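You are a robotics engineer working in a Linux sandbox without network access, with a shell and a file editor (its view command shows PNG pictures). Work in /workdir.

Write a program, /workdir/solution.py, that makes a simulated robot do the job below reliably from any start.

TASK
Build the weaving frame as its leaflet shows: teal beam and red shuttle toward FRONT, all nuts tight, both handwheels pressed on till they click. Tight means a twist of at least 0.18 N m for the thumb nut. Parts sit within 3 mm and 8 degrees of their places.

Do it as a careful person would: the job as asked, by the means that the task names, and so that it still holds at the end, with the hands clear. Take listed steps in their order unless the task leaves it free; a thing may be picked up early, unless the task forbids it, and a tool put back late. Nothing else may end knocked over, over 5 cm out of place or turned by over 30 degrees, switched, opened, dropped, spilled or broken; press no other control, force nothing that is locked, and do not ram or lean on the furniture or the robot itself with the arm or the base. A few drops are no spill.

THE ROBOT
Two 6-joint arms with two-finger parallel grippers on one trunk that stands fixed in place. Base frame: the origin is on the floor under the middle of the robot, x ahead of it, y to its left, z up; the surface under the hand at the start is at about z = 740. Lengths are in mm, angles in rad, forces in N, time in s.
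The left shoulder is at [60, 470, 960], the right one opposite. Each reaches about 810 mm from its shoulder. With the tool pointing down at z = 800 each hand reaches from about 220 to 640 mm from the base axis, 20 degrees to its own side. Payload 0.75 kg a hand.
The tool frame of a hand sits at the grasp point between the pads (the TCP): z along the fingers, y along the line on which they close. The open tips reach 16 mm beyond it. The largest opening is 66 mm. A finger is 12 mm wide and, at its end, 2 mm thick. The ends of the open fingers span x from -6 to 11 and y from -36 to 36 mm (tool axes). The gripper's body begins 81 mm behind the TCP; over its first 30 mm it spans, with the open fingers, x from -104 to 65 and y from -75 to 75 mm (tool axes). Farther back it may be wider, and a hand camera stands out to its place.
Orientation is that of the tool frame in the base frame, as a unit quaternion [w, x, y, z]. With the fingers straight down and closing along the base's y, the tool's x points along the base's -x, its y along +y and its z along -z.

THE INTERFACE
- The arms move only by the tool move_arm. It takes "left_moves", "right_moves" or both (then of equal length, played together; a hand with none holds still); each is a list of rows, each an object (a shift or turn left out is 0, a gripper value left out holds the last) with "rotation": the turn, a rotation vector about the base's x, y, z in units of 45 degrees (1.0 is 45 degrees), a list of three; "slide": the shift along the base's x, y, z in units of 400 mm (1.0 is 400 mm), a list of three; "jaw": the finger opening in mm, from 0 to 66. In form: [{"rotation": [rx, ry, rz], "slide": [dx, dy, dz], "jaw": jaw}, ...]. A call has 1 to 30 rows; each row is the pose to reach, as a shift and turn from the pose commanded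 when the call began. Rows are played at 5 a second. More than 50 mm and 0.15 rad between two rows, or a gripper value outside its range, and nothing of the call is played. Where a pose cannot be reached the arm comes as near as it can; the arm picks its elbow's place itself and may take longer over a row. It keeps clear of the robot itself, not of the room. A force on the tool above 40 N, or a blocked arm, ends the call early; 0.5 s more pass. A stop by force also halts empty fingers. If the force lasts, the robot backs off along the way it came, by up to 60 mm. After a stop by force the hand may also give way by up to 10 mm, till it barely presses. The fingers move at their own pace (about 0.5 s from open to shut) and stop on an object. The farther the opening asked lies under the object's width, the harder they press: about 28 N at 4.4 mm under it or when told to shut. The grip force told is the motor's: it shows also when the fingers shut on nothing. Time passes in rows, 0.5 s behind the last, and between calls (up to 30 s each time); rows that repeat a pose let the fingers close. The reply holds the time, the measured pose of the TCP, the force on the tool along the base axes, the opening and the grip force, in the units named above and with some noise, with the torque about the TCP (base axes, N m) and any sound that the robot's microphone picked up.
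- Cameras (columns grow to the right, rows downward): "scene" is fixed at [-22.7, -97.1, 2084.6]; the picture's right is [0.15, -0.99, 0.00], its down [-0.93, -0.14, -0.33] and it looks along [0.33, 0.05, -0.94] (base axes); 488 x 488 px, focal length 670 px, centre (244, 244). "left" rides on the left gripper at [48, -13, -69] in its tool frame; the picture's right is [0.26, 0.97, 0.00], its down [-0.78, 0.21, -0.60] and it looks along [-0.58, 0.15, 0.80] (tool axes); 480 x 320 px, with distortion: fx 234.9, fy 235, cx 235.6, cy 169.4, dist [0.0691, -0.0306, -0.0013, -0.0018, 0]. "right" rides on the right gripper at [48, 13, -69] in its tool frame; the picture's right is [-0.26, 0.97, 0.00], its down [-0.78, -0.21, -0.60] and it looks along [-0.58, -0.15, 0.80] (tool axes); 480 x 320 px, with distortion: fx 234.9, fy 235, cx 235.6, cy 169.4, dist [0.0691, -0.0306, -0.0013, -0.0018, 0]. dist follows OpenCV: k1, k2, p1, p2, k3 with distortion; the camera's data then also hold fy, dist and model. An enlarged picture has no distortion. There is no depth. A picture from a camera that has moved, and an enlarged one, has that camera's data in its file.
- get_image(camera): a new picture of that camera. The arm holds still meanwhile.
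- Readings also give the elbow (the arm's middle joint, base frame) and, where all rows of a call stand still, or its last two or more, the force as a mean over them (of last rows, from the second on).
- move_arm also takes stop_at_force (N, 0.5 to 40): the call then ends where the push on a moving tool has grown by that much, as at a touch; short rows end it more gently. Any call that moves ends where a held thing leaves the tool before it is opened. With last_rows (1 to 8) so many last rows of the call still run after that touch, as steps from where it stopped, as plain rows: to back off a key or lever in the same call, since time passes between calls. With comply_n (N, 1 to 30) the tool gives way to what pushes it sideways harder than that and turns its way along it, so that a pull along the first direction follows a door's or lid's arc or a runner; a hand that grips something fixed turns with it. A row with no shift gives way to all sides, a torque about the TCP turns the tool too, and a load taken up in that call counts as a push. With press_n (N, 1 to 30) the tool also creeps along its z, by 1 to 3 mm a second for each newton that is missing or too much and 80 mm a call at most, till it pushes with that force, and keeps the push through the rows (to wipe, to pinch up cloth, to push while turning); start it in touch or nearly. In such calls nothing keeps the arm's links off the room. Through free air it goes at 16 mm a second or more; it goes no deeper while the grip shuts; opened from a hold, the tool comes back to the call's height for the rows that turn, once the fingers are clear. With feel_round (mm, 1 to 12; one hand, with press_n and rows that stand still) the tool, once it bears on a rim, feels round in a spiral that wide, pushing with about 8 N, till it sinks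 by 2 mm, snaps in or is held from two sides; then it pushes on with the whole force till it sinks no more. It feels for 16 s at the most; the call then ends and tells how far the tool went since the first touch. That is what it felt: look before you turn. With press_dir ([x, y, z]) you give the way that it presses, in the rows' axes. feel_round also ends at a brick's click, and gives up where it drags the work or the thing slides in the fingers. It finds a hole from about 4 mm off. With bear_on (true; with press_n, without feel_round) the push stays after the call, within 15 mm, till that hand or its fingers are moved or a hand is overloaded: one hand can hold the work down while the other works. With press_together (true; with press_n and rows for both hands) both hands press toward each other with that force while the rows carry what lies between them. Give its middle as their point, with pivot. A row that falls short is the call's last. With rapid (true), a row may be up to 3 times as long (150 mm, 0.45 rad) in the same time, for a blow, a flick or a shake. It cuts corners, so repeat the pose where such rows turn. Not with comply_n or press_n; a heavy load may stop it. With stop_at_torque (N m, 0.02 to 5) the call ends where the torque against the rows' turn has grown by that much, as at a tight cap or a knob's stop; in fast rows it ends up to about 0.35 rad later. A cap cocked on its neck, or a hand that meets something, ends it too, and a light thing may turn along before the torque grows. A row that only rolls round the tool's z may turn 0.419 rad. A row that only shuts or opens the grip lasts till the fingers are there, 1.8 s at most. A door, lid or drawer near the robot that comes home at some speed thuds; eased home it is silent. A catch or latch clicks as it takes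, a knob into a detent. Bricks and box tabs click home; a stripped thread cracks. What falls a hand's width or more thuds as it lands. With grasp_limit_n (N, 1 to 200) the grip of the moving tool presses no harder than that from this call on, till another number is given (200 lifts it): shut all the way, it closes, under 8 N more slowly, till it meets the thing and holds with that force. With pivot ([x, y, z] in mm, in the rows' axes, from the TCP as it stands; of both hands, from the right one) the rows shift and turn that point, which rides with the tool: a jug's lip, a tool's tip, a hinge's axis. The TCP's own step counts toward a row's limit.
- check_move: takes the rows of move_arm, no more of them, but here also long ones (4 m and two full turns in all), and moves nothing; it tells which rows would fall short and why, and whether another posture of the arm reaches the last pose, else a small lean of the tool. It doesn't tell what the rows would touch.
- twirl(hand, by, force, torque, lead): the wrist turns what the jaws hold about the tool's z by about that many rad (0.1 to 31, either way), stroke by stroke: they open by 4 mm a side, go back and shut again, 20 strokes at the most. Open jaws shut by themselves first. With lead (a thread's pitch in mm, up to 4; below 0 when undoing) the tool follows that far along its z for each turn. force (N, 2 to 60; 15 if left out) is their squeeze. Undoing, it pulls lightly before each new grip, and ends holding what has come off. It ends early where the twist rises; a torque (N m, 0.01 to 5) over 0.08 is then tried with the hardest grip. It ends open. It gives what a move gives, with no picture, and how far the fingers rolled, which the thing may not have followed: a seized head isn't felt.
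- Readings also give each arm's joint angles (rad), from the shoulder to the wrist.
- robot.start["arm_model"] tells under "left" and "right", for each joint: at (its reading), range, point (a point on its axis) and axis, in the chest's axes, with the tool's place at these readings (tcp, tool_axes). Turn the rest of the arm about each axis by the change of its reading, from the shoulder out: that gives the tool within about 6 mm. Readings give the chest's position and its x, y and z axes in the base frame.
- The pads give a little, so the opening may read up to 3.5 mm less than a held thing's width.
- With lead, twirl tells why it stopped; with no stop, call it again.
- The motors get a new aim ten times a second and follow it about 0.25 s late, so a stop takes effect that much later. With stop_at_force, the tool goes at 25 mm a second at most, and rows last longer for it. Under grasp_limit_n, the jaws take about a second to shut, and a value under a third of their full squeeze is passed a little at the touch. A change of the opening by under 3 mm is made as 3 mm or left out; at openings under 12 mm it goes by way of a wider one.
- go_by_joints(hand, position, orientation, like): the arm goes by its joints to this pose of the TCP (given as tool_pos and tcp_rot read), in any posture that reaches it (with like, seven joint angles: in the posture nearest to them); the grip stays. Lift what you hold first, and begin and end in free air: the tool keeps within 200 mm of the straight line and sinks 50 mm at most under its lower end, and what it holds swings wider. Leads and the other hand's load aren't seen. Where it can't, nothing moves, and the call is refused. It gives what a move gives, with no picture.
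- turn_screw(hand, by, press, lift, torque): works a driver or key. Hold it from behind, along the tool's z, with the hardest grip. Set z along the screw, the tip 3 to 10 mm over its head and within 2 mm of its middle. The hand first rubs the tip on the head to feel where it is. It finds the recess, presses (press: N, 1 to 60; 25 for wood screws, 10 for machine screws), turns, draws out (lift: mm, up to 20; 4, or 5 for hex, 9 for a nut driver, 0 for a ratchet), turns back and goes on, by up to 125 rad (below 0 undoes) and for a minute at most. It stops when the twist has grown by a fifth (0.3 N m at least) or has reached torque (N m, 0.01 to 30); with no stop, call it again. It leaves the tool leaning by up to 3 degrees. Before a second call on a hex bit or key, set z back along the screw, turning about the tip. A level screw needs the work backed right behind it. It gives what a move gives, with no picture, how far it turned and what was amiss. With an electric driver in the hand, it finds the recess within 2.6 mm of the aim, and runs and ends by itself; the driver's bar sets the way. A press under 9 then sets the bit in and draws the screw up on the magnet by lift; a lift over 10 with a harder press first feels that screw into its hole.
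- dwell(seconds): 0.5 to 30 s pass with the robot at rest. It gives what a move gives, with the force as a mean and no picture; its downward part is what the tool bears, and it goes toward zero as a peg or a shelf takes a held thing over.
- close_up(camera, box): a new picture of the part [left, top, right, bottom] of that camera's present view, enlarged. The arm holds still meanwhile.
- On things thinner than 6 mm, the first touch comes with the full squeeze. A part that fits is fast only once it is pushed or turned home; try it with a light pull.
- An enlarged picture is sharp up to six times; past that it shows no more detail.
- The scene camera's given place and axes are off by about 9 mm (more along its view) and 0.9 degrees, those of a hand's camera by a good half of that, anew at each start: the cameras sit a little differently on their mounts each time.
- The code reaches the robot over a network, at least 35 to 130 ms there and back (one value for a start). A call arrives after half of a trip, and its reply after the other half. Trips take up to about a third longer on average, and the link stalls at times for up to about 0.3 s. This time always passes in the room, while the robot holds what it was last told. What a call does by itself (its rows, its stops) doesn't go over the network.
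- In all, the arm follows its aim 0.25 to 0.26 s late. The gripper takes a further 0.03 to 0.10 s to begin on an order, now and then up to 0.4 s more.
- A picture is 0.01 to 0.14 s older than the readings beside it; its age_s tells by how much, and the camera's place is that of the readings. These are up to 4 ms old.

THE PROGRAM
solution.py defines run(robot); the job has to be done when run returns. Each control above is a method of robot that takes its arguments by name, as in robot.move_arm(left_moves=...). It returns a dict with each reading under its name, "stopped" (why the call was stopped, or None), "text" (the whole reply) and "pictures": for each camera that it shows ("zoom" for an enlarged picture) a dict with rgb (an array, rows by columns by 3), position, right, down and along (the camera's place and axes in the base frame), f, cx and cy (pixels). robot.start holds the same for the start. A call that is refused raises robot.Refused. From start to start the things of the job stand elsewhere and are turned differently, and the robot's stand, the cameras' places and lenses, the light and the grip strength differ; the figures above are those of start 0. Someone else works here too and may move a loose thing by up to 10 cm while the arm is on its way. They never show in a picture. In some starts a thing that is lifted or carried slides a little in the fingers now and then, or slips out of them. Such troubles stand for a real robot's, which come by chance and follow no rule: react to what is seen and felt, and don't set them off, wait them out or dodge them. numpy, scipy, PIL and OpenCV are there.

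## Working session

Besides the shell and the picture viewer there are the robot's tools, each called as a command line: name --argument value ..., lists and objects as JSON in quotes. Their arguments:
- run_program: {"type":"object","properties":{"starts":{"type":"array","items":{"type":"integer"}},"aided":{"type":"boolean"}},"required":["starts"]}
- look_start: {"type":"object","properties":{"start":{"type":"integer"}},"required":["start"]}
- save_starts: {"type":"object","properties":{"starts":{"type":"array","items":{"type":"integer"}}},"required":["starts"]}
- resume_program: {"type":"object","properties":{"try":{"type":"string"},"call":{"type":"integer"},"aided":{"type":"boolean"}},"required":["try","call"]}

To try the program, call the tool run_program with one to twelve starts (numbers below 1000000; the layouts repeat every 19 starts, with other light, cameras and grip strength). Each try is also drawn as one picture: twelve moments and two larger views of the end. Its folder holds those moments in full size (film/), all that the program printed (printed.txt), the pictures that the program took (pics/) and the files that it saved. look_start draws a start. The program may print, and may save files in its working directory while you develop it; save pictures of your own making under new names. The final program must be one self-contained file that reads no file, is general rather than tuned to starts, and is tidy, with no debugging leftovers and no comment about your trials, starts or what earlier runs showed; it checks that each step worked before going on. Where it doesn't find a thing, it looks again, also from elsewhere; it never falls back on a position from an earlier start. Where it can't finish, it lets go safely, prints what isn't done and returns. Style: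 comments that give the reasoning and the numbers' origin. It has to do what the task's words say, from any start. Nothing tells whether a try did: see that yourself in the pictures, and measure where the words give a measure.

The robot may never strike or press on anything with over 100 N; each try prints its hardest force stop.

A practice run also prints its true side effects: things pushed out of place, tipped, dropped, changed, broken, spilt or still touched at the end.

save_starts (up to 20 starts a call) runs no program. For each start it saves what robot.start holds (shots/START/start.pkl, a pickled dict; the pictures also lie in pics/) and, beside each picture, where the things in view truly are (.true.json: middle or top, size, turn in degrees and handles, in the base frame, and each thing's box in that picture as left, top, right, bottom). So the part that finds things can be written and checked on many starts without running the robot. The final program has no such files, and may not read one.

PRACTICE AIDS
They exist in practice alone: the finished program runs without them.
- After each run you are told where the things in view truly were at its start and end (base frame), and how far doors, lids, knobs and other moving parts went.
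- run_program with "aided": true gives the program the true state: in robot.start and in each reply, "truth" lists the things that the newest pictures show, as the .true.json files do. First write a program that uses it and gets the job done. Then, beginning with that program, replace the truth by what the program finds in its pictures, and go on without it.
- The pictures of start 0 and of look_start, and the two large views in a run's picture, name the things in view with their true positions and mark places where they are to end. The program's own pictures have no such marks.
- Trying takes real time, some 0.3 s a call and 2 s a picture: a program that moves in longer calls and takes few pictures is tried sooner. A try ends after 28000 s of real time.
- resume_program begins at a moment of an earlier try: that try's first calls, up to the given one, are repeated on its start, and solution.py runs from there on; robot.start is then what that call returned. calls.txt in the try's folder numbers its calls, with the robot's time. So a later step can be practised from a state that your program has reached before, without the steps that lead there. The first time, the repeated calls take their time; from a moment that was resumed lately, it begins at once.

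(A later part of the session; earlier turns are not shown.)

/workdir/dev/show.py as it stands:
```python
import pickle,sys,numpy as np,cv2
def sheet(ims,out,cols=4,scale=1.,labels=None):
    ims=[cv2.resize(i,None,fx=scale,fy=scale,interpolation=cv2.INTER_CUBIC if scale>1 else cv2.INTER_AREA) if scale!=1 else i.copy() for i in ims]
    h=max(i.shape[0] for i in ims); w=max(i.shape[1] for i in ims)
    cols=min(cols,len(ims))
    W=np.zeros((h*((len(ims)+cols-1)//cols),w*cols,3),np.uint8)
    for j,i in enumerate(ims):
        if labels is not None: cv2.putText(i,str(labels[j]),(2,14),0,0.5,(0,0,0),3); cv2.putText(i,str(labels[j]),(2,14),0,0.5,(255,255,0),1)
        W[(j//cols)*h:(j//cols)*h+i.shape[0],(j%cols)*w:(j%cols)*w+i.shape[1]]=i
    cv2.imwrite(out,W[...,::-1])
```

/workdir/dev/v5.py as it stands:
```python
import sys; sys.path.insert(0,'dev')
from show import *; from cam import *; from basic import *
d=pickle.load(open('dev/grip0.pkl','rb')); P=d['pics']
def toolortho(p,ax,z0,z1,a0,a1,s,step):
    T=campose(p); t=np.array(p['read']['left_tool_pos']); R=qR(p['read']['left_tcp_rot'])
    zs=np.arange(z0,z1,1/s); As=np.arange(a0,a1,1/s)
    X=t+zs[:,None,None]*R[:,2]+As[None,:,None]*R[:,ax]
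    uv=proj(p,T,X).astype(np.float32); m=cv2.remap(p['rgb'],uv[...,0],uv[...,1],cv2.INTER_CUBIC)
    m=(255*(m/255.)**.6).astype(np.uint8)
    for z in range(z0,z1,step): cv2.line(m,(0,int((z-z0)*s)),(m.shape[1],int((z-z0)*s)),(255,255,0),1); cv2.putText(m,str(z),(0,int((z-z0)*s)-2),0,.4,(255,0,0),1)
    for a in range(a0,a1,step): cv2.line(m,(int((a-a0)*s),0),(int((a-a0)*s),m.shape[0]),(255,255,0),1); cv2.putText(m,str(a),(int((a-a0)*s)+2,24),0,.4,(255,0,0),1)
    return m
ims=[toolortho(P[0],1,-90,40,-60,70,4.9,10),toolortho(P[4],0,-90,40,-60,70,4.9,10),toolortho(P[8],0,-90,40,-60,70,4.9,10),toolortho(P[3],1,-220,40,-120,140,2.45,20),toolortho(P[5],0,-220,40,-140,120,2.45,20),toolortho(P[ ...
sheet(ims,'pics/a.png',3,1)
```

run_program --starts '[0]'

```text
start 0: the program ran to its end; ended at 24 s after 22 calls; force stops 0; side effects: none; picture: runs/009_start0/film.png
truly, at the start (base frame, mm): frame base middle [515.0, -30.0, 790.0], turned -90.0 degrees; frame side middle [520.0, 125.0, 771.0], turned -91.0 degrees; frame side middle [520.0, 187.0, 771.0], turned -89.0 degrees; teal cloth beam middle [507.0, -282.0, 771.0], turned 0.0 degrees; cream warp beam middle [573.0, -282.0, 771.0], turned 0.0 degrees; bearing cap middle [462.0, 250.0, 760.0], turned 6.0 degrees; bearing cap middle [563.0, 339.0, 754.0], turned 9.0 degrees; bearing cap middle [549.0, 87.0, 756.0], turned -85.0 degrees; bearing cap middle [611.0, 277.0, 760.0], turned 0.0 degrees; heddle middle [628.0, -275.0, 796.0], turned -90.0 degrees; shed stick middle [452.0, -275.0, 773.0], turned -90.0 degrees; red stick shuttle middle [405.0, -275.0, 773.0], turned -90.0 degrees; handwheel middle [346.0, -180.0, 772.0], turned -161.0 degrees; handwheel middle [346.0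, -250.0, 772.0], turned -161.0 degrees; thumb nut middle [355.0, 240.0, 757.0], turned -90.0 degrees; thumb nut middle [355.0, 178.0, 757.0], turned -90.0 degrees
truly, at the end (base frame, mm): frame base middle [515.0, -30.0, 790.0], turned -90.0 degrees; frame side middle [520.0, 125.0, 771.0], turned -91.0 degrees; frame side middle [520.0, 187.0, 771.0], turned -89.0 degrees; teal cloth beam middle [507.0, -282.0, 771.0], turned 0.0 degrees; cream warp beam middle [573.0, -282.0, 771.0], turned 0.0 degrees; bearing cap middle [462.0, 250.0, 760.0], turned 6.0 degrees; bearing cap middle [563.0, 339.0, 754.0], turned 9.0 degrees; bearing cap middle [549.0, 87.0, 756.0], turned -85.0 degrees; bearing cap middle [611.0, 277.0, 760.0], turned 0.0 degrees; heddle middle [628.0, -275.0, 796.0], turned -90.0 degrees; shed stick middle [452.0, -275.0, 773.0], turned -90.0 degrees; red stick shuttle middle [405.0, -275.0, 773.0], turned -90.0 degrees; handwheel middle [346.0, -180.0, 772.0], turned -161.0 degrees; handwheel middle [346.0, -250.0, 772.0], turned -161.0 degrees; thumb nut middle [355.0, 240.0, 757.0], turned -90.0 degrees; thumb nut middle [355.0, 178.0, 757.0], turned -90.0 degrees
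[ 390.81    7.4  1133.42] 0.038155693250749606
xview [ 0.94  0.16  1.91 -0.04 -0.66 -0.36] [ 0.88  0.26  1.72  0.38  0.04 -0.4 ]
yview [ 0.94  0.16  1.91 -0.04 -0.66  1.21] [ 0.88  0.26  1.73  0.57  0.01 -0.55]
yview2 [ 0.94  0.16  1.91 -0.04 -0.66 -1.93] [ 0.92  0.15  1.88 -0.14 -0.56 -1.83]
```

```bash
cd /workdir; d=$(ls -d runs/* | tail -1); rm pics/a.png; cp $d/data.pkl dev/grip0.pkl && python3 dev/v5.py
```

```text
(no output)
```

View /workdir/pics/a.png

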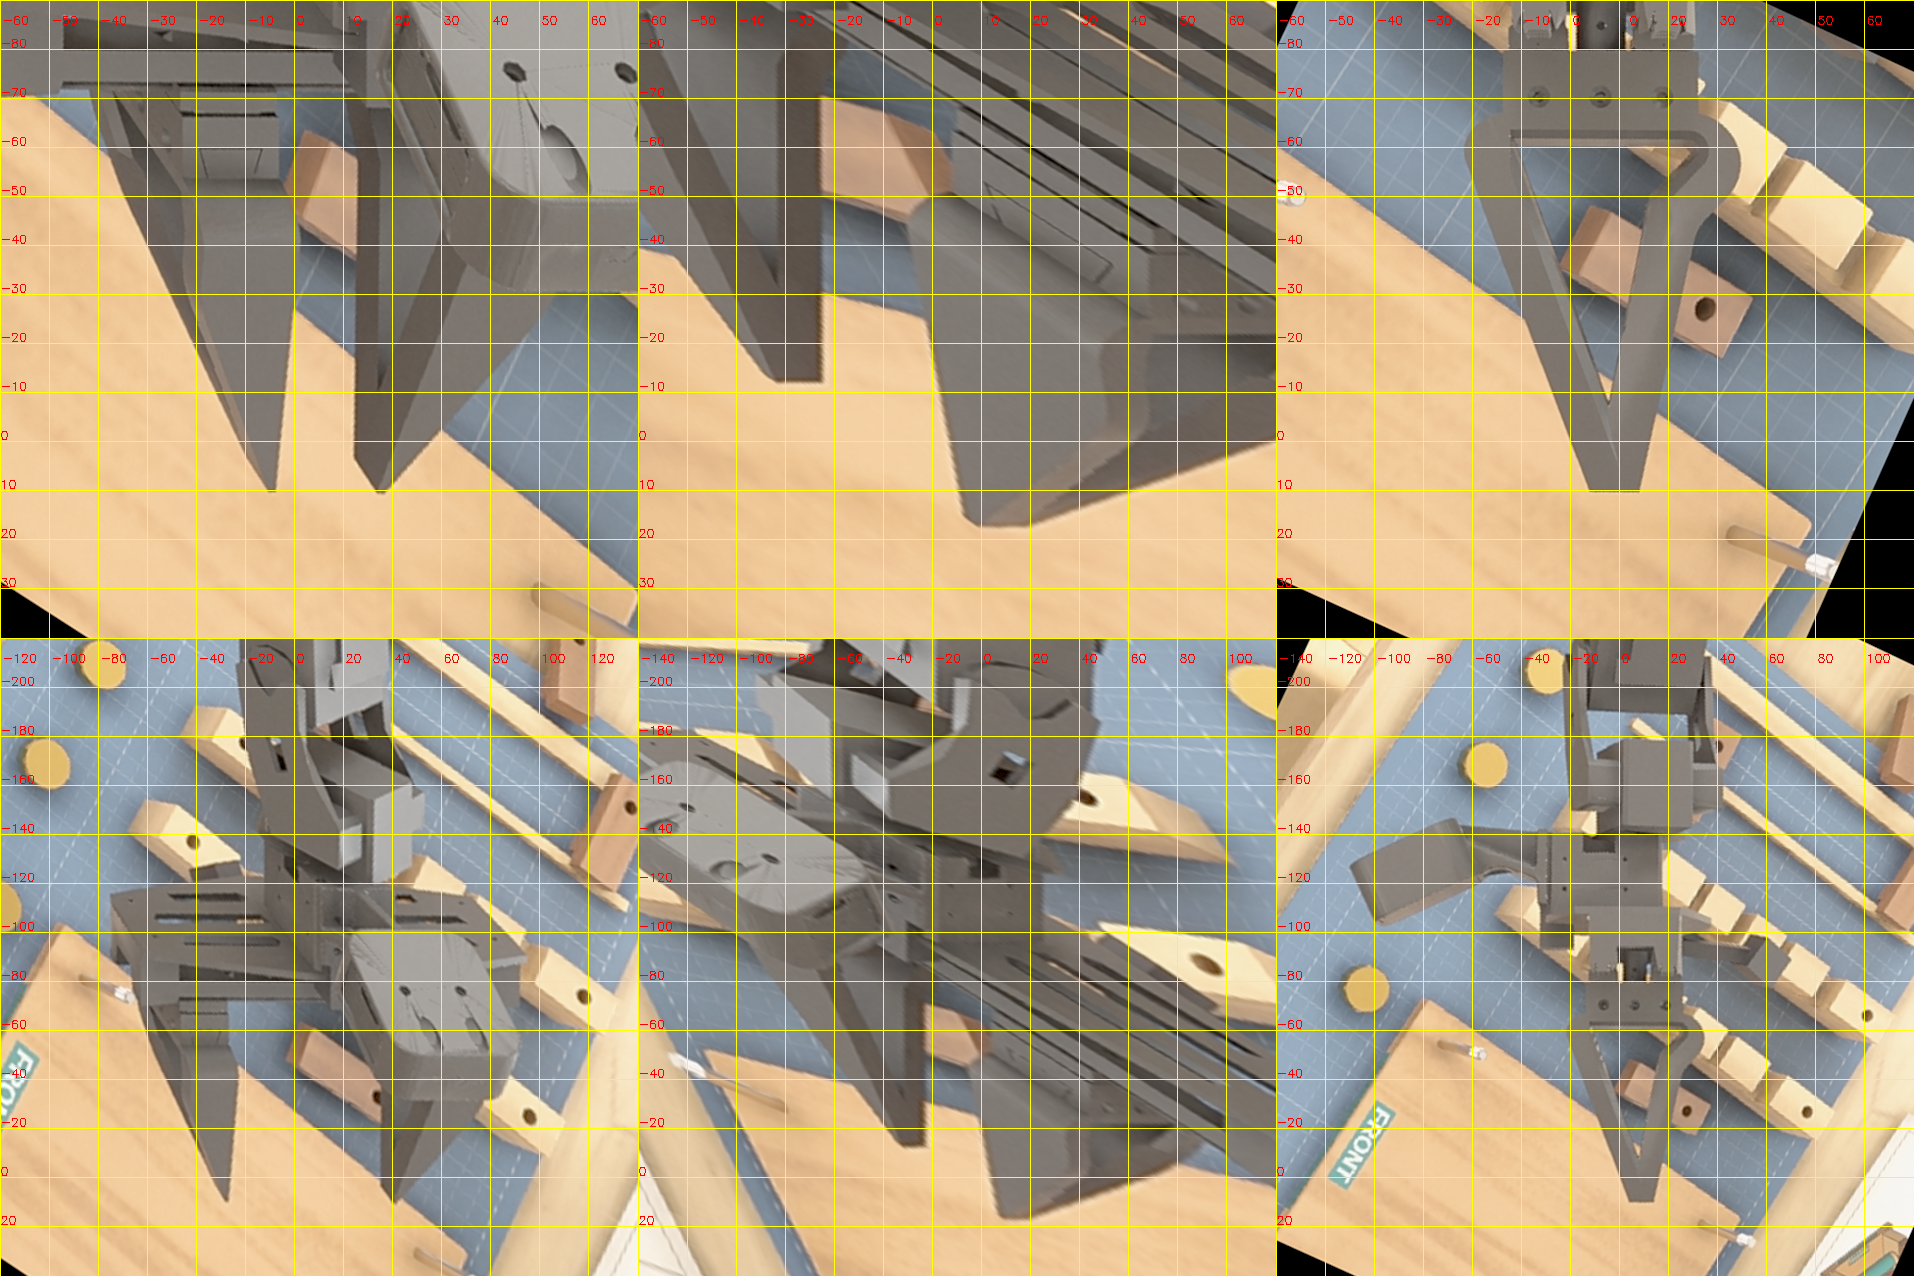

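```bash
mkdir -p /workdir/src; cd /workdir; cat > src/a_geometry.py <<'EOF'
import itertools

import cv2
import numpy as np
from scipy.spatial.transform import Rotation

# ======================================================================================
# Poses. Lengths are in mm; angles are in rad unless a name or comment says degrees.
# ======================================================================================

DEG = np.pi / 180
EX, EY, EZ = np.eye(3)


def turn(vector):
    """Rotation matrix of a rotation vector."""
    return cv2.Rodrigues(np.array(vector, float))[0]


def turn_of(matrix):
    """Rotation vector of a rotation matrix."""
    return Rotation.from_matrix(matrix[:3, :3]).as_rotvec()


def pose(position=(0, 0, 0), rotation=None):
    T = np.eye(4)
    T[:3, 3] = position
    if rotation is not None:
        T[:3, :3] = rotation
    return T


def shift(x=0.0, y=0.0, z=0.0):
    return pose((x, y, z))


def spin(axis, angle):
    return pose(rotation=turn(np.asarray(axis) * angle))


def flat(x, y, z, yaw):
    return shift(x, y, z) @ spin(EZ, yaw)


def inverse(T):
    return pose(-T[:3, :3].T @ T[:3, 3], T[:3, :3].T)


def carry(T, points):
    return np.asarray(points, float) @ T[:3, :3].T + T[:3, 3]


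def yaw_of(T):
    return np.arctan2(T[1, 0] - T[0, 1], T[0, 0] + T[1, 1])


def wrap(angle):
    return (angle + np.pi) % (2 * np.pi) - np.pi


def unit(v):
    return v / np.maximum(np.linalg.norm(v, axis=-1, keepdims=True), 1e-12)


def nudge(T, step):
    """T shifted by step[:3] and turned about its own origin by step[3:] (outer axes)."""
    return pose(T[:3, 3] + step[:3], turn(step[3:]) @ T[:3, :3])


def gap(T_from, T_to):
    """The step that nudges one pose onto the other."""
    return np.r_[T_to[:3, 3] - T_from[:3, 3], turn_of(T_to[:3, :3] @ T_from[:3, :3].T)]


def size_of(step):
    """A step's length in mm and its turn in degrees."""
    return np.linalg.norm(step[:3]), np.linalg.norm(step[3:]) / DEG

EOF
cat > src/b_solids.py <<'EOF'

# ======================================================================================
# Shapes. Every thing is a set of convex solids, which serve to predict the edges in a
# picture, to tell what hides what, and to keep the hands clear.
# ======================================================================================

# Colours of upward faces, read from pictures whose colour cast was taken out on the mat.
COLOURS = {
    "mat": (92, 117, 148), "wood": (235, 190, 125), "board": (220, 158, 92),
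    "walnut": (160, 105, 72), "brass": (200, 150, 45), "teal": (60, 165, 155),
    "cream": (245, 228, 198), "red": (185, 50, 55), "black": (58, 55, 55),
    "hole": (50, 32, 18), "steel": (205, 200, 195), "label": (75, 145, 135),
    "mirror": (150, 120, 95), "table": (235, 198, 140), "finger": (45, 42, 40),
}
MATERIALS = list(COLOURS)
PALETTE = np.array(list(COLOURS.values()), float)


class Solid:
    """A convex solid lofted through rings that have the same number of corners."""

    def __init__(self, rings, material):
        rings = np.array(rings, float)
        count, n = rings.shape[:2]
        self.material = MATERIALS.index(material)
        self.corners = rings.reshape(-1, 3)
        faces = [list(range(n)), [(count - 1) * n + i for i in range(n)]]
        for r, i in itertools.product(range(count - 1), range(n)):
            j = (i + 1) % n
            faces.append([r * n + i, r * n + j, (r + 1) * n + j, (r + 1) * n + i])
        middle = self.corners.mean(0)
        normals, shared = [], {}
        for k, face in enumerate(faces):
            p = self.corners[face] - self.corners[face].mean(0)
            normal = unit(np.cross(p, np.roll(p, -1, 0)).sum(0))
            normals.append(normal * np.sign(normal @ (self.corners[face].mean(0) - middle)))
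            for a, b in zip(face, face[1:] + face[:1]):
                shared.setdefault((min(a, b), max(a, b)), []).append(k)
        self.normals = np.array(normals)
        self.offsets = (self.corners @ self.normals.T).max(0)
        self.ends = self.corners[np.array(list(shared))]
        self.sides = self.normals[np.array(list(shared.values()))]


def box(x, y, z, material):
    """A box between the limits given for each axis."""
    ring = [(x[0], y[0]), (x[1], y[0]), (x[1], y[1]), (x[0], y[1])]
    return Solid([[(a, b, c) for a, b in ring] for c in z], material)


def lathe(axis, profile, material, at=(0, 0, 0), n=24):
    """A round solid along a local axis; the profile lists (place on the axis, radius)."""
    angles = (np.arange(n) + 0.5) * 2 * np.pi / n
    # The corners stand out as far as the facets fall short of the circle.
    circle = np.stack([np.cos(angles), np.sin(angles)], 1) * 2 / (1 + np.cos(np.pi / n))
    rings = [np.roll(np.c_[np.full(n, s), circle * r], axis, 1) + at for s, r in profile]
    return Solid(rings, material)


def both(half):
    return (-half, half)


class Shape:
    def __init__(self, solids):
        self.solids = solids
        self.ends = np.concatenate([s.ends for s in solids])
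        self.sides = np.concatenate([s.sides for s in solids])
        self.owner = np.concatenate([np.full(len(s.ends), k) for k, s in enumerate(solids)])
        # Facets that meet at under 35 degrees stand for a round surface: no crease shows.
        self.round = (self.sides[:, 0] * self.sides[:, 1]).sum(1) > np.cos(35 * DEG)
        self.corners = np.concatenate([s.corners for s in solids])
        self.low, self.high = self.corners.min(0), self.corners.max(0)
        self.middle = (self.low + self.high) / 2
        self.radius = np.linalg.norm(self.corners - self.middle, axis=1).max()
        self.centres = np.array([s.corners.mean(0) for s in solids])
        self.radii = np.array([np.linalg.norm(s.corners - c, axis=1).max()
                               for s, c in zip(solids, self.centres)])


class Thing:
    """A shape with a pose: in the room, or in the tool frame of the arm that holds it."""

    def __init__(self, name, shape, T=None, holder=None):
        self.name, self.shape, self.T, self.holder = name, shape, T, holder

    @property
    def world(self):
        return self.T if self.holder is None else self.holder.tool @ self.T

    @property
    def middle(self):
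        return carry(self.world, self.shape.middle)

EOF
cat > dev/pshapes.py <<'EOF'
# parametric shapes for measuring
D0=dict(mat_x=170,mat_y=360,
 b_x=115,b_y=86,b_z=12,b_r=1.5,stud_x=95,stud_y=70,stud_r=3,stud_top=82,thr=70,lab_x0=-109,lab_x1=-95,lab_y=25,strip=50,
 s_x=110,s_y=10,s_z=45,s_hole=95,s_hr=3.7,h_w=4.5,h_z=17,k_x=31,k_w=3.5,k_z=33,m_x=62,m_w=6.5,m_z=27,
 c_x0=-13,c_x1=43,c_y=10,c_z=12,c_hr=3.7,t_x0=27,t_x1=39,t_y=9,t_z=-6,
 n_r=13,n_z=17,n_c=1,n_rt=12,
 be_r=13.5,be_fr=13,be_y=50,be_fy=59,be_sr=6,be_l=81,be_m=-94,
 w_r=19.5,w_y=8,w_c=1.5,w_br=6,w_hr=7.5,
 he_x=4,he_y=80,he_z=78,he_ty=59,he_tz=-6,he_wy=60,he_w0=10,he_w1=64,
 st_x=3,st_y=80,st_z=24,st_ty=59,st_tz=-8,sh_x=5.5,sh_y=52,sh_z0=-3,sh_z1=19,
 r_y=70,r_w=8,r_z=28,r_x0=-95,r_x1=168,
 cr_x=27,cr_y=15,cr_z=14,cr_ix=20.5,cr_iy=9,
 ra_y0=280,ra_y1=286,ra_z=8,rb_y0=328,rb_y1=343,rb_z=8,ra_x0=-66,ra_x1=156,
 f_x0=-2,f_x1=8.5,f_t=1.5,f_a=-27.5,f_b=23,f_y0=0,f_y1=24,f_y2=24)
def build(D):
    g=type('G',(),D)
    S={}
    S['mat']=[box(both(g.mat_x),both(g.mat_y),(-9,0),'mat')]
    r=g.b_r
    rect=lambda i,z:[(a*(g.b_x-i),b*(g.b_y-i),z) for a,b in((-1,-1),(1,-1),(1,1),(-1,1))]
    S['base']=[Solid([rect(.8*r,0),rect(.27*r,.3*r),rect(0,r),rect(0,g.b_z-r),rect(.27*r,g.b_z-.27*r-.2*r),rect(.8*r,g.b_z)],'board'),box((g.lab_x0,g.lab_x1),both(g.lab_y),(g.b_z,g.b_z+.1),'label')]
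    for a in(-1,1):
        for b in(-1,1):
            at=(a*g.stud_x,b*g.stud_y,0)
            S['base']+=[lathe(2,[(g.b_z,g.stud_r),(g.thr,g.stud_r)],'mirror',at,12),lathe(2,[(g.thr,g.stud_r),(g.stud_top-.8,g.stud_r),(g.stud_top,g.stud_r-.8)],'steel',at,12)]
    y=both(g.s_y); s=[box(both(g.s_x),y,(0,g.h_z),'wood')]
    for a in(-1,1):
        o=lambda p,q:tuple(sorted((a*p,a*q)))
        s+=[box(o(g.h_w,g.k_x-g.k_w),y,(g.h_z,g.s_z),'wood'),box(o(g.k_x-g.k_w,g.k_x+g.k_w),y,(g.h_z,g.k_z),'wood'),box(o(g.k_x+g.k_w,g.m_x-g.m_w),y,(g.h_z,g.s_z),'wood'),box(o(g.m_x-g.m_w,g.m_x+g.m_w),y,(g.h_z,g.m_z),'wood'),box(o(g.m_x+g.m_w,g.s_x),y,(g.h_z,g.s_z),'wood'),lathe(2,[(-.03,g.s_hr),(g.s_z+.03,g.s_hr)],'hole',(a*g.s_hole,0,0),12)]
    S['side']=s
    S['cap']=[box((g.c_x0,g.c_x1),both(g.c_y),(0,g.c_z),'walnut'),box((g.t_x0,g.t_x1),both(g.t_y),(g.t_z,0),'walnut'),lathe(2,[(-.03,g.c_hr),(g.c_z+.03,g.c_hr)],'hole',n=12)]
    S['nut']=[lathe(2,[(0,g.n_r),(g.n_z-g.n_c,g.n_r),(g.n_z,g.n_rt)],'brass')]
    for m in('teal','cream'):
        S[m]=[lathe(1,[(-g.be_y,g.be_r),(g.be_y,g.be_r)],m),lathe(1,[(-g.be_fy,g.be_fr),(g.be_fy,g.be_fr)],'wood'),lathe(1,[(g.be_m,g.be_sr),(g.be_l,g.be_sr)],'wood')]
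    S['wheel']=[lathe(1,[(-g.w_y,g.w_r-g.w_c),(g.w_c-g.w_y,g.w_r),(g.w_y-g.w_c,g.w_r),(g.w_y,g.w_r-g.w_c)],'black',n=32),lathe(1,[(0,g.w_br),(g.w_y+.03,g.w_br)],'hole'),lathe(1,[(-g.w_y-.1,g.w_hr),(0,g.w_hr)],'brass')]
    x=both(g.he_x)
    S['heddle']=[box(x,both(g.he_y),(0,g.he_z),'wood'),box(x,both(g.he_ty),(g.he_tz,0),'wood')]
    x=both(g.st_x)
    S['stick']=[box(x,both(g.st_y),(0,g.st_z),'walnut'),box(x,both(g.st_ty),(g.st_tz,0),'walnut')]
    S['shuttle']=[box(x,both(g.st_y),(0,g.st_z),'wood'),box(x,both(g.st_ty),(g.st_tz,0),'wood'),box(both(g.sh_x),both(g.sh_y),(g.sh_z0,g.sh_z1),'red')]
    S['rack']=[box((g.r_x0,g.r_x1),(b*g.r_y-g.r_w,b*g.r_y+g.r_w),(0,g.r_z),'wood') for b in(-1,1)]
    z=(0,g.cr_z)
    S['cradle']=[box(both(g.cr_x),(g.cr_iy,g.cr_y),z,'wood'),box(both(g.cr_x),(-g.cr_y,-g.cr_iy),z,'wood'),box((g.cr_ix,g.cr_x),both(g.cr_iy),z,'wood'),box((-g.cr_x,-g.cr_ix),both(g.cr_iy),z,'wood')]
    S['rails']=[box((g.ra_x0,g.ra_x1),(g.ra_y0,g.ra_y1),(0,g.ra_z),'wood'),box((g.ra_x0,g.ra_x1),(g.rb_y0,g.rb_y1),(0,g.rb_z),'wood')]
    return {k:Shape(v) for k,v in S.items()}
EOF
python3 - <<'EOF'
import sys; sys.path.insert(0,'dev')
from show import *; from cam import *; from basic import *
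d=pickle.load(open('dev/geo0.pkl','rb')); P=d['pics']
idx=[27,28,31,32,35,36,49,50,57]
ims=[]
for i in idx:
    m=(255*(P[i]['rgb']/255.)**.6).astype(np.uint8); m=cv2.resize(m,None,fx=4/3,fy=4/3,interpolation=cv2.INTER_CUBIC); ims.append(m)
sheet(ims,'pics/a.png',3,1,[(i,P[i]['read'][P[i]['cam']+'_width']) for i in idx])
EOF
```

```text
(no output)
```

View /workdir/pics/a.png

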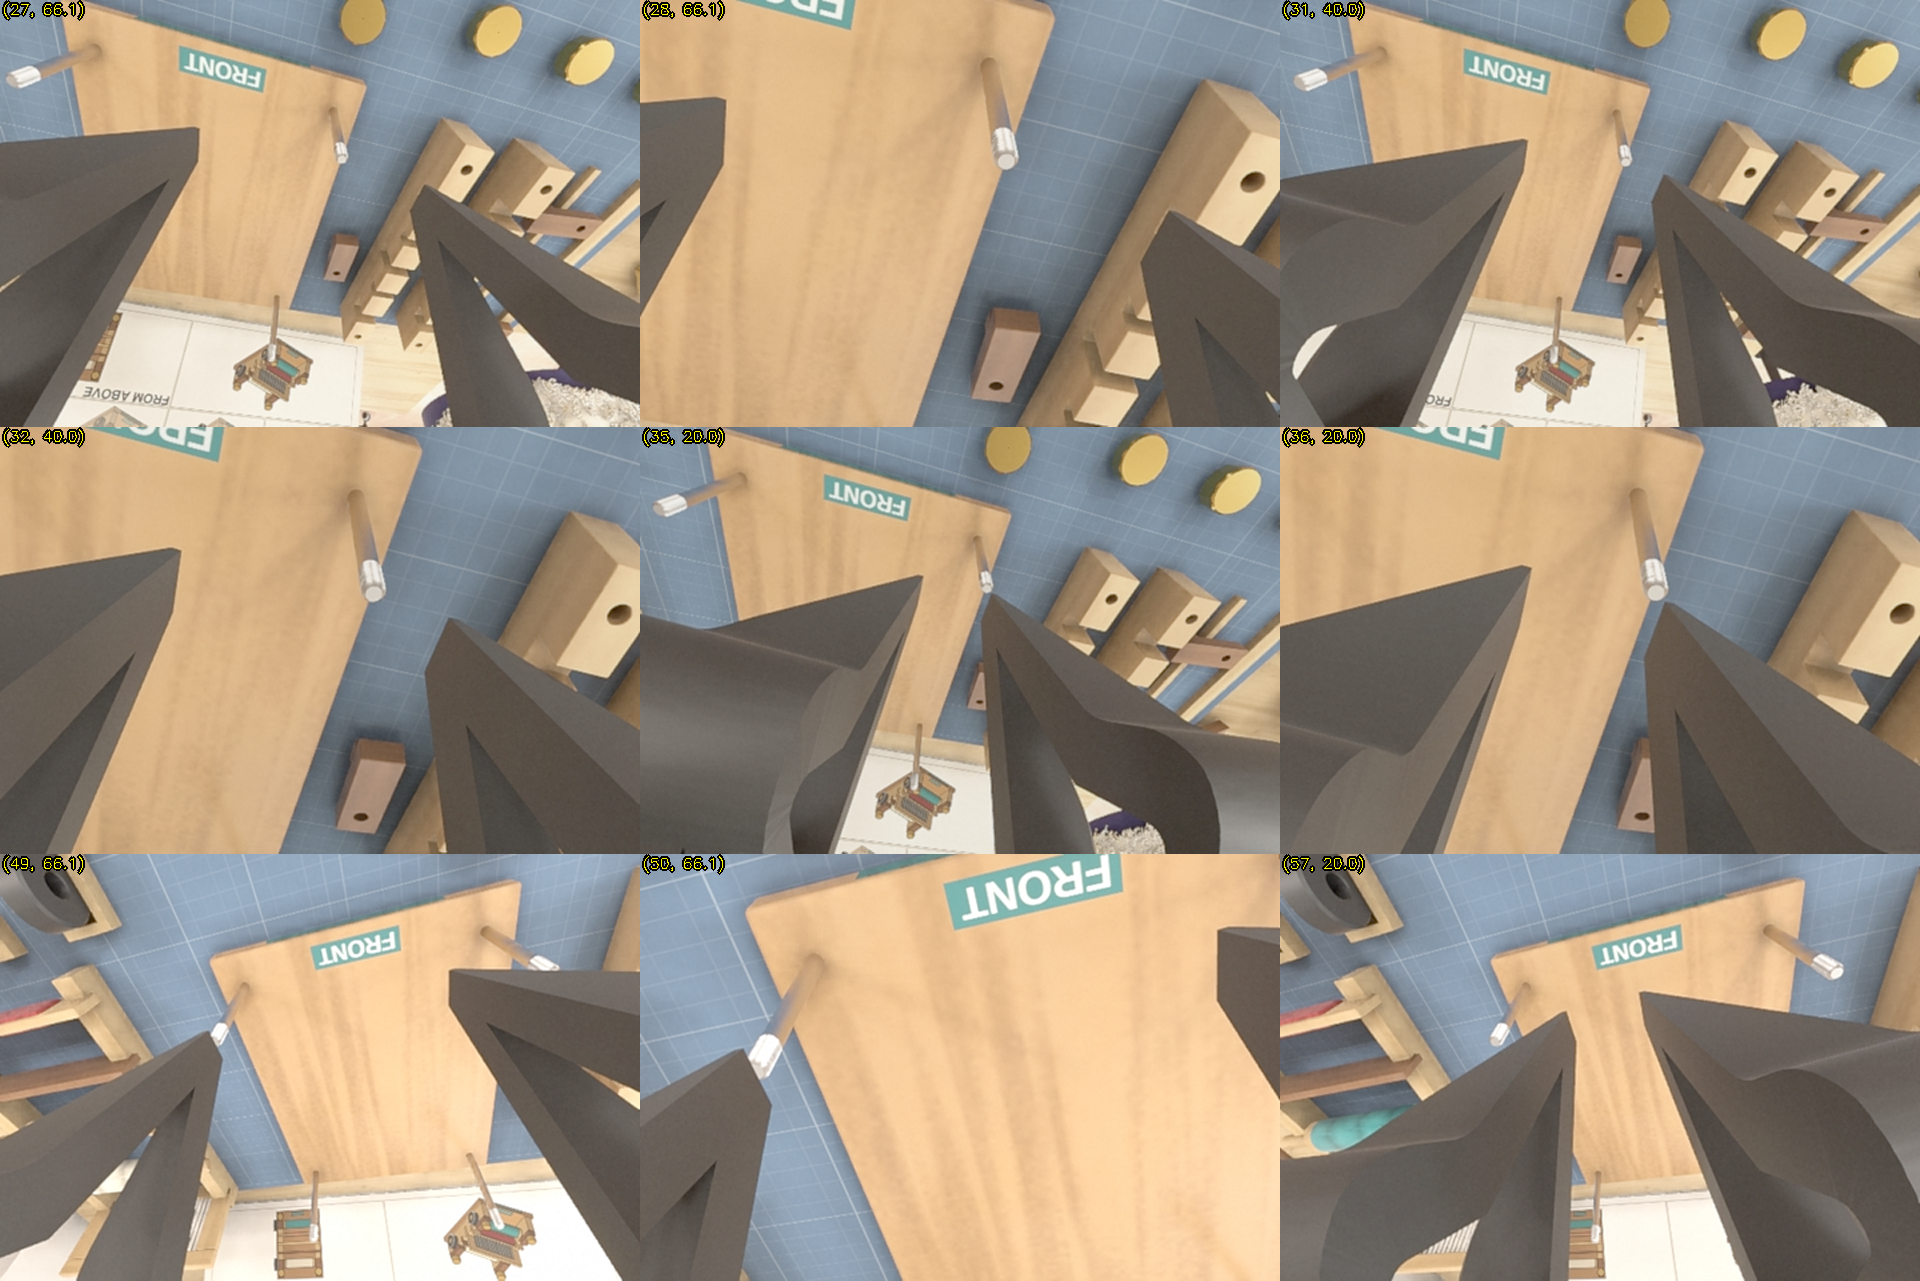

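```bash
cd /workdir; ls -la . dev src; cat mk.sh; cat dev/basic.py
```

```text
.:
total 48
drwxr-xr-x  8 agent agent 4096 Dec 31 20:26 .
drwxr-xr-x 22 root  root  4096 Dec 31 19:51 ..
drwxr-xr-x  2 agent agent 4096 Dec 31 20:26 dev
-rwxr-xr-x  1 agent agent   46 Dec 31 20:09 mk.sh
-rw-r--r--  1 agent agent  738 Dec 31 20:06 mont.py
drwxr-xr-x  2 agent agent 4096 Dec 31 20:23 pics
drwxr-xr-x 10 agent agent 4096 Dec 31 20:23 runs
drwxr-xr-x 21 agent agent 4096 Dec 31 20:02 shots
-rw-r--r--  1 agent agent 4179 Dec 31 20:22 solution.py
drwxr-xr-x  2 agent agent 4096 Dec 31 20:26 src
drwxr-xr-x  3 agent agent 4096 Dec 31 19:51 start0

dev:
total 67032
drwxr-xr-x 2 agent agent     4096 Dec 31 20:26 .
drwxr-xr-x 8 agent agent     4096 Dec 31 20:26 ..
-rw-r--r-- 1 agent agent     3198 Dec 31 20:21 basic.py
-rw-r--r-- 1 agent agent      655 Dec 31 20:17 cam.py
-rw-r--r-- 1 agent agent     1263 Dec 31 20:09 e1.py
-rw-r--r-- 1 agent agent      746 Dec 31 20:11 e2.py
-rw-r--r-- 1 agent agent      968 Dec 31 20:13 e3.py
-rw-r--r-- 1 agent agent     2443 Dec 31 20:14 e4.py
-rw-r--r-- 1 agent agent      981 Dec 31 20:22 e5.py
-rw-r--r-- 1 agent agent 57644404 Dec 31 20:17 geo0.pkl
-rw-r--r-- 1 agent agent   694520 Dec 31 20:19 geo0_T.pkl
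-rw-r--r-- 1 agent agent     6920 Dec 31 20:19 grid0.py
-rw-r--r-- 1 agent agent 10236720 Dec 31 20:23 grip0.pkl
-rw-r--r-- 1 agent agent     3575 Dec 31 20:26 pshapes.py
-rw-r--r-- 1 agent agent      675 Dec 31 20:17 show.py
-rw-r--r-- 1 agent agent     1148 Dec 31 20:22 v5.py

src:
total 20
drwxr-xr-x 2 agent agent 4096 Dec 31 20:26 .
drwxr-xr-x 8 agent agent 4096 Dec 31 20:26 ..
-rw-r--r-- 1 agent agent 1909 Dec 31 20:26 a_geometry.py
-rw-r--r-- 1 agent agent 4297 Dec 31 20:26 b_solids.py
#!/bin/bash
cat dev/basic.py $1 > solution.py
import numpy as np, time, os, pickle
from scipy.spatial.transform import Rotation as Rot
DOWN=np.diag([-1.,1,-1])
def rv(v): return Rot.from_rotvec(np.asarray(v,float)).as_matrix()
def Rz(d): return rv([0,0,np.radians(d)])
def Ry(d): return rv([0,np.radians(d),0])
def Rx(d): return rv([np.radians(d),0,0])
def qR(q): return Rot.from_quat([q[1],q[2],q[3],q[0]]).as_matrix()
class B:
    def __init__(s,robot):
        s.robot=robot; s.r=robot.start; s.log=[]; s.pics=[]
    def pose(s,h): return np.array(s.r[h+'_tool_pos']),qR(s.r[h+'_tcp_rot'])
    def rel(s,h,dp,dr=(0,0,0),jaw=None,step=40,hold=0,**kw):
        dp=np.array(dp,float); dr=np.array(dr,float)
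        n=int(max(1,np.ceil(np.linalg.norm(dp)/step),np.ceil(np.linalg.norm(dr)/0.14)))
        rows=[dict(slide=list(dp*(i+1)/n/400),rotation=list(dr*(i+1)/n/(np.pi/4))) for i in range(n)]
        rows+= [dict(rows[-1]) for _ in range(hold)]
        if jaw is not None:
            for r in rows: r['jaw']=jaw
        s.r=s.robot.move_arm(**{h+'_moves':rows},**kw)
        s.log.append((h,dp,dr,{k:v for k,v in s.r.items() if k!='pictures'}))
        return s.r
    def go(s,h,p,R,it=2,**kw):
        for i in range(it):
            p0,R0=s.pose(h)
            s.rel(h,np.array(p)-p0,Rot.from_matrix(R@R0.T).as_rotvec(),**kw)
        p0,R0=s.pose(h)
        return np.array(p)-p0,np.degrees(Rot.from_matrix(R@R0.T).as_rotvec())
    def pic(s,cam,box=None,tag=''):
        r=s.robot.get_image(camera=cam) if box is None else s.robot.close_up(camera=cam,box=list(box))
        p=dict(r['pictures'][cam if box is None else 'zoom']); p['cam']=cam; p['box']=box; p['tag']=tag
        p['read']={k:v for k,v in s.r.items() if k not in('pictures',)}
        p['truth']=r.get('truth')
        s.pics.append(p); return p
    def save(s,name='data.pkl'):
        pickle.dump(dict(log=s.log,pics=s.pics,start=s.robot.start),open(name,'wb'))
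SG={'left':-1.,'right':1.}
def fk(h,q):
    s=SG[h]; sh=np.array([60.,-470*s,960.])
    R=rv([0,0,s*q[0]])@rv([0,q[1],0]); p=sh+R@[60,0,300.]
    R=R@rv([0,q[2],0]); p=p+R@[0,0,300.]
    R=R@rv([0,0,s*q[3]])@rv([0,q[4],0])@rv([0,0,s*q[5]])
    return p+R@[0,0,199.8],R
def ik(h,p,R):
    s=SG[h]; sh=np.array([60.,-470*s,960.])
    w=p-R[:,2]*199.8-sh
    q0=s*np.arctan2(w[1],w[0]); r=np.hypot(w[0],w[1]); L=np.hypot(r,w[2]); a=np.hypot(60,300); b=300
    bend=np.arccos(np.clip((L*L-a*a-b*b)/(2*a*b),-1,1)); off=np.arctan2(60,300)
    q1=np.arctan2(r,w[2])-np.arctan2(b*np.sin(bend),a+b*np.cos(bend))-off; q2=bend+off
    M=(rv([0,0,s*q0])@rv([0,q1+q2,0])).T@R
    q4=np.arccos(np.clip(M[2,2],-1,1)); q3=s*np.arctan2(M[1,2],M[0,2]); q5=s*np.arctan2(M[2,1],-M[2,0])
    return np.array([q0,q1,q2,q3,q4,q5])
def joints(r,h): return np.delete(np.array(r[h+'_joint angles']),2)
def jgo(b,h,q1,**kw):
    q0=joints(b.r,h); p0,R0=fk(h,q0); rows=[]
    n=int(np.ceil(max(np.abs(q1-q0).max()/.07,1)))
    for s in range(0,n,30):
        pa,Ra=fk(h,q0+(q1-q0)*s/n); rows=[]
        for i in range(s,min(n,s+30)):
            p,R=fk(h,q0+(q1-q0)*(i+1)/n); rows.append(dict(slide=list((p-pa)/400),rotation=list(Rot.from_matrix(R@Ra.T).as_rotvec()/(np.pi/4))))
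        b.r=b.robot.move_arm(**{h+'_moves':rows},**kw)
```

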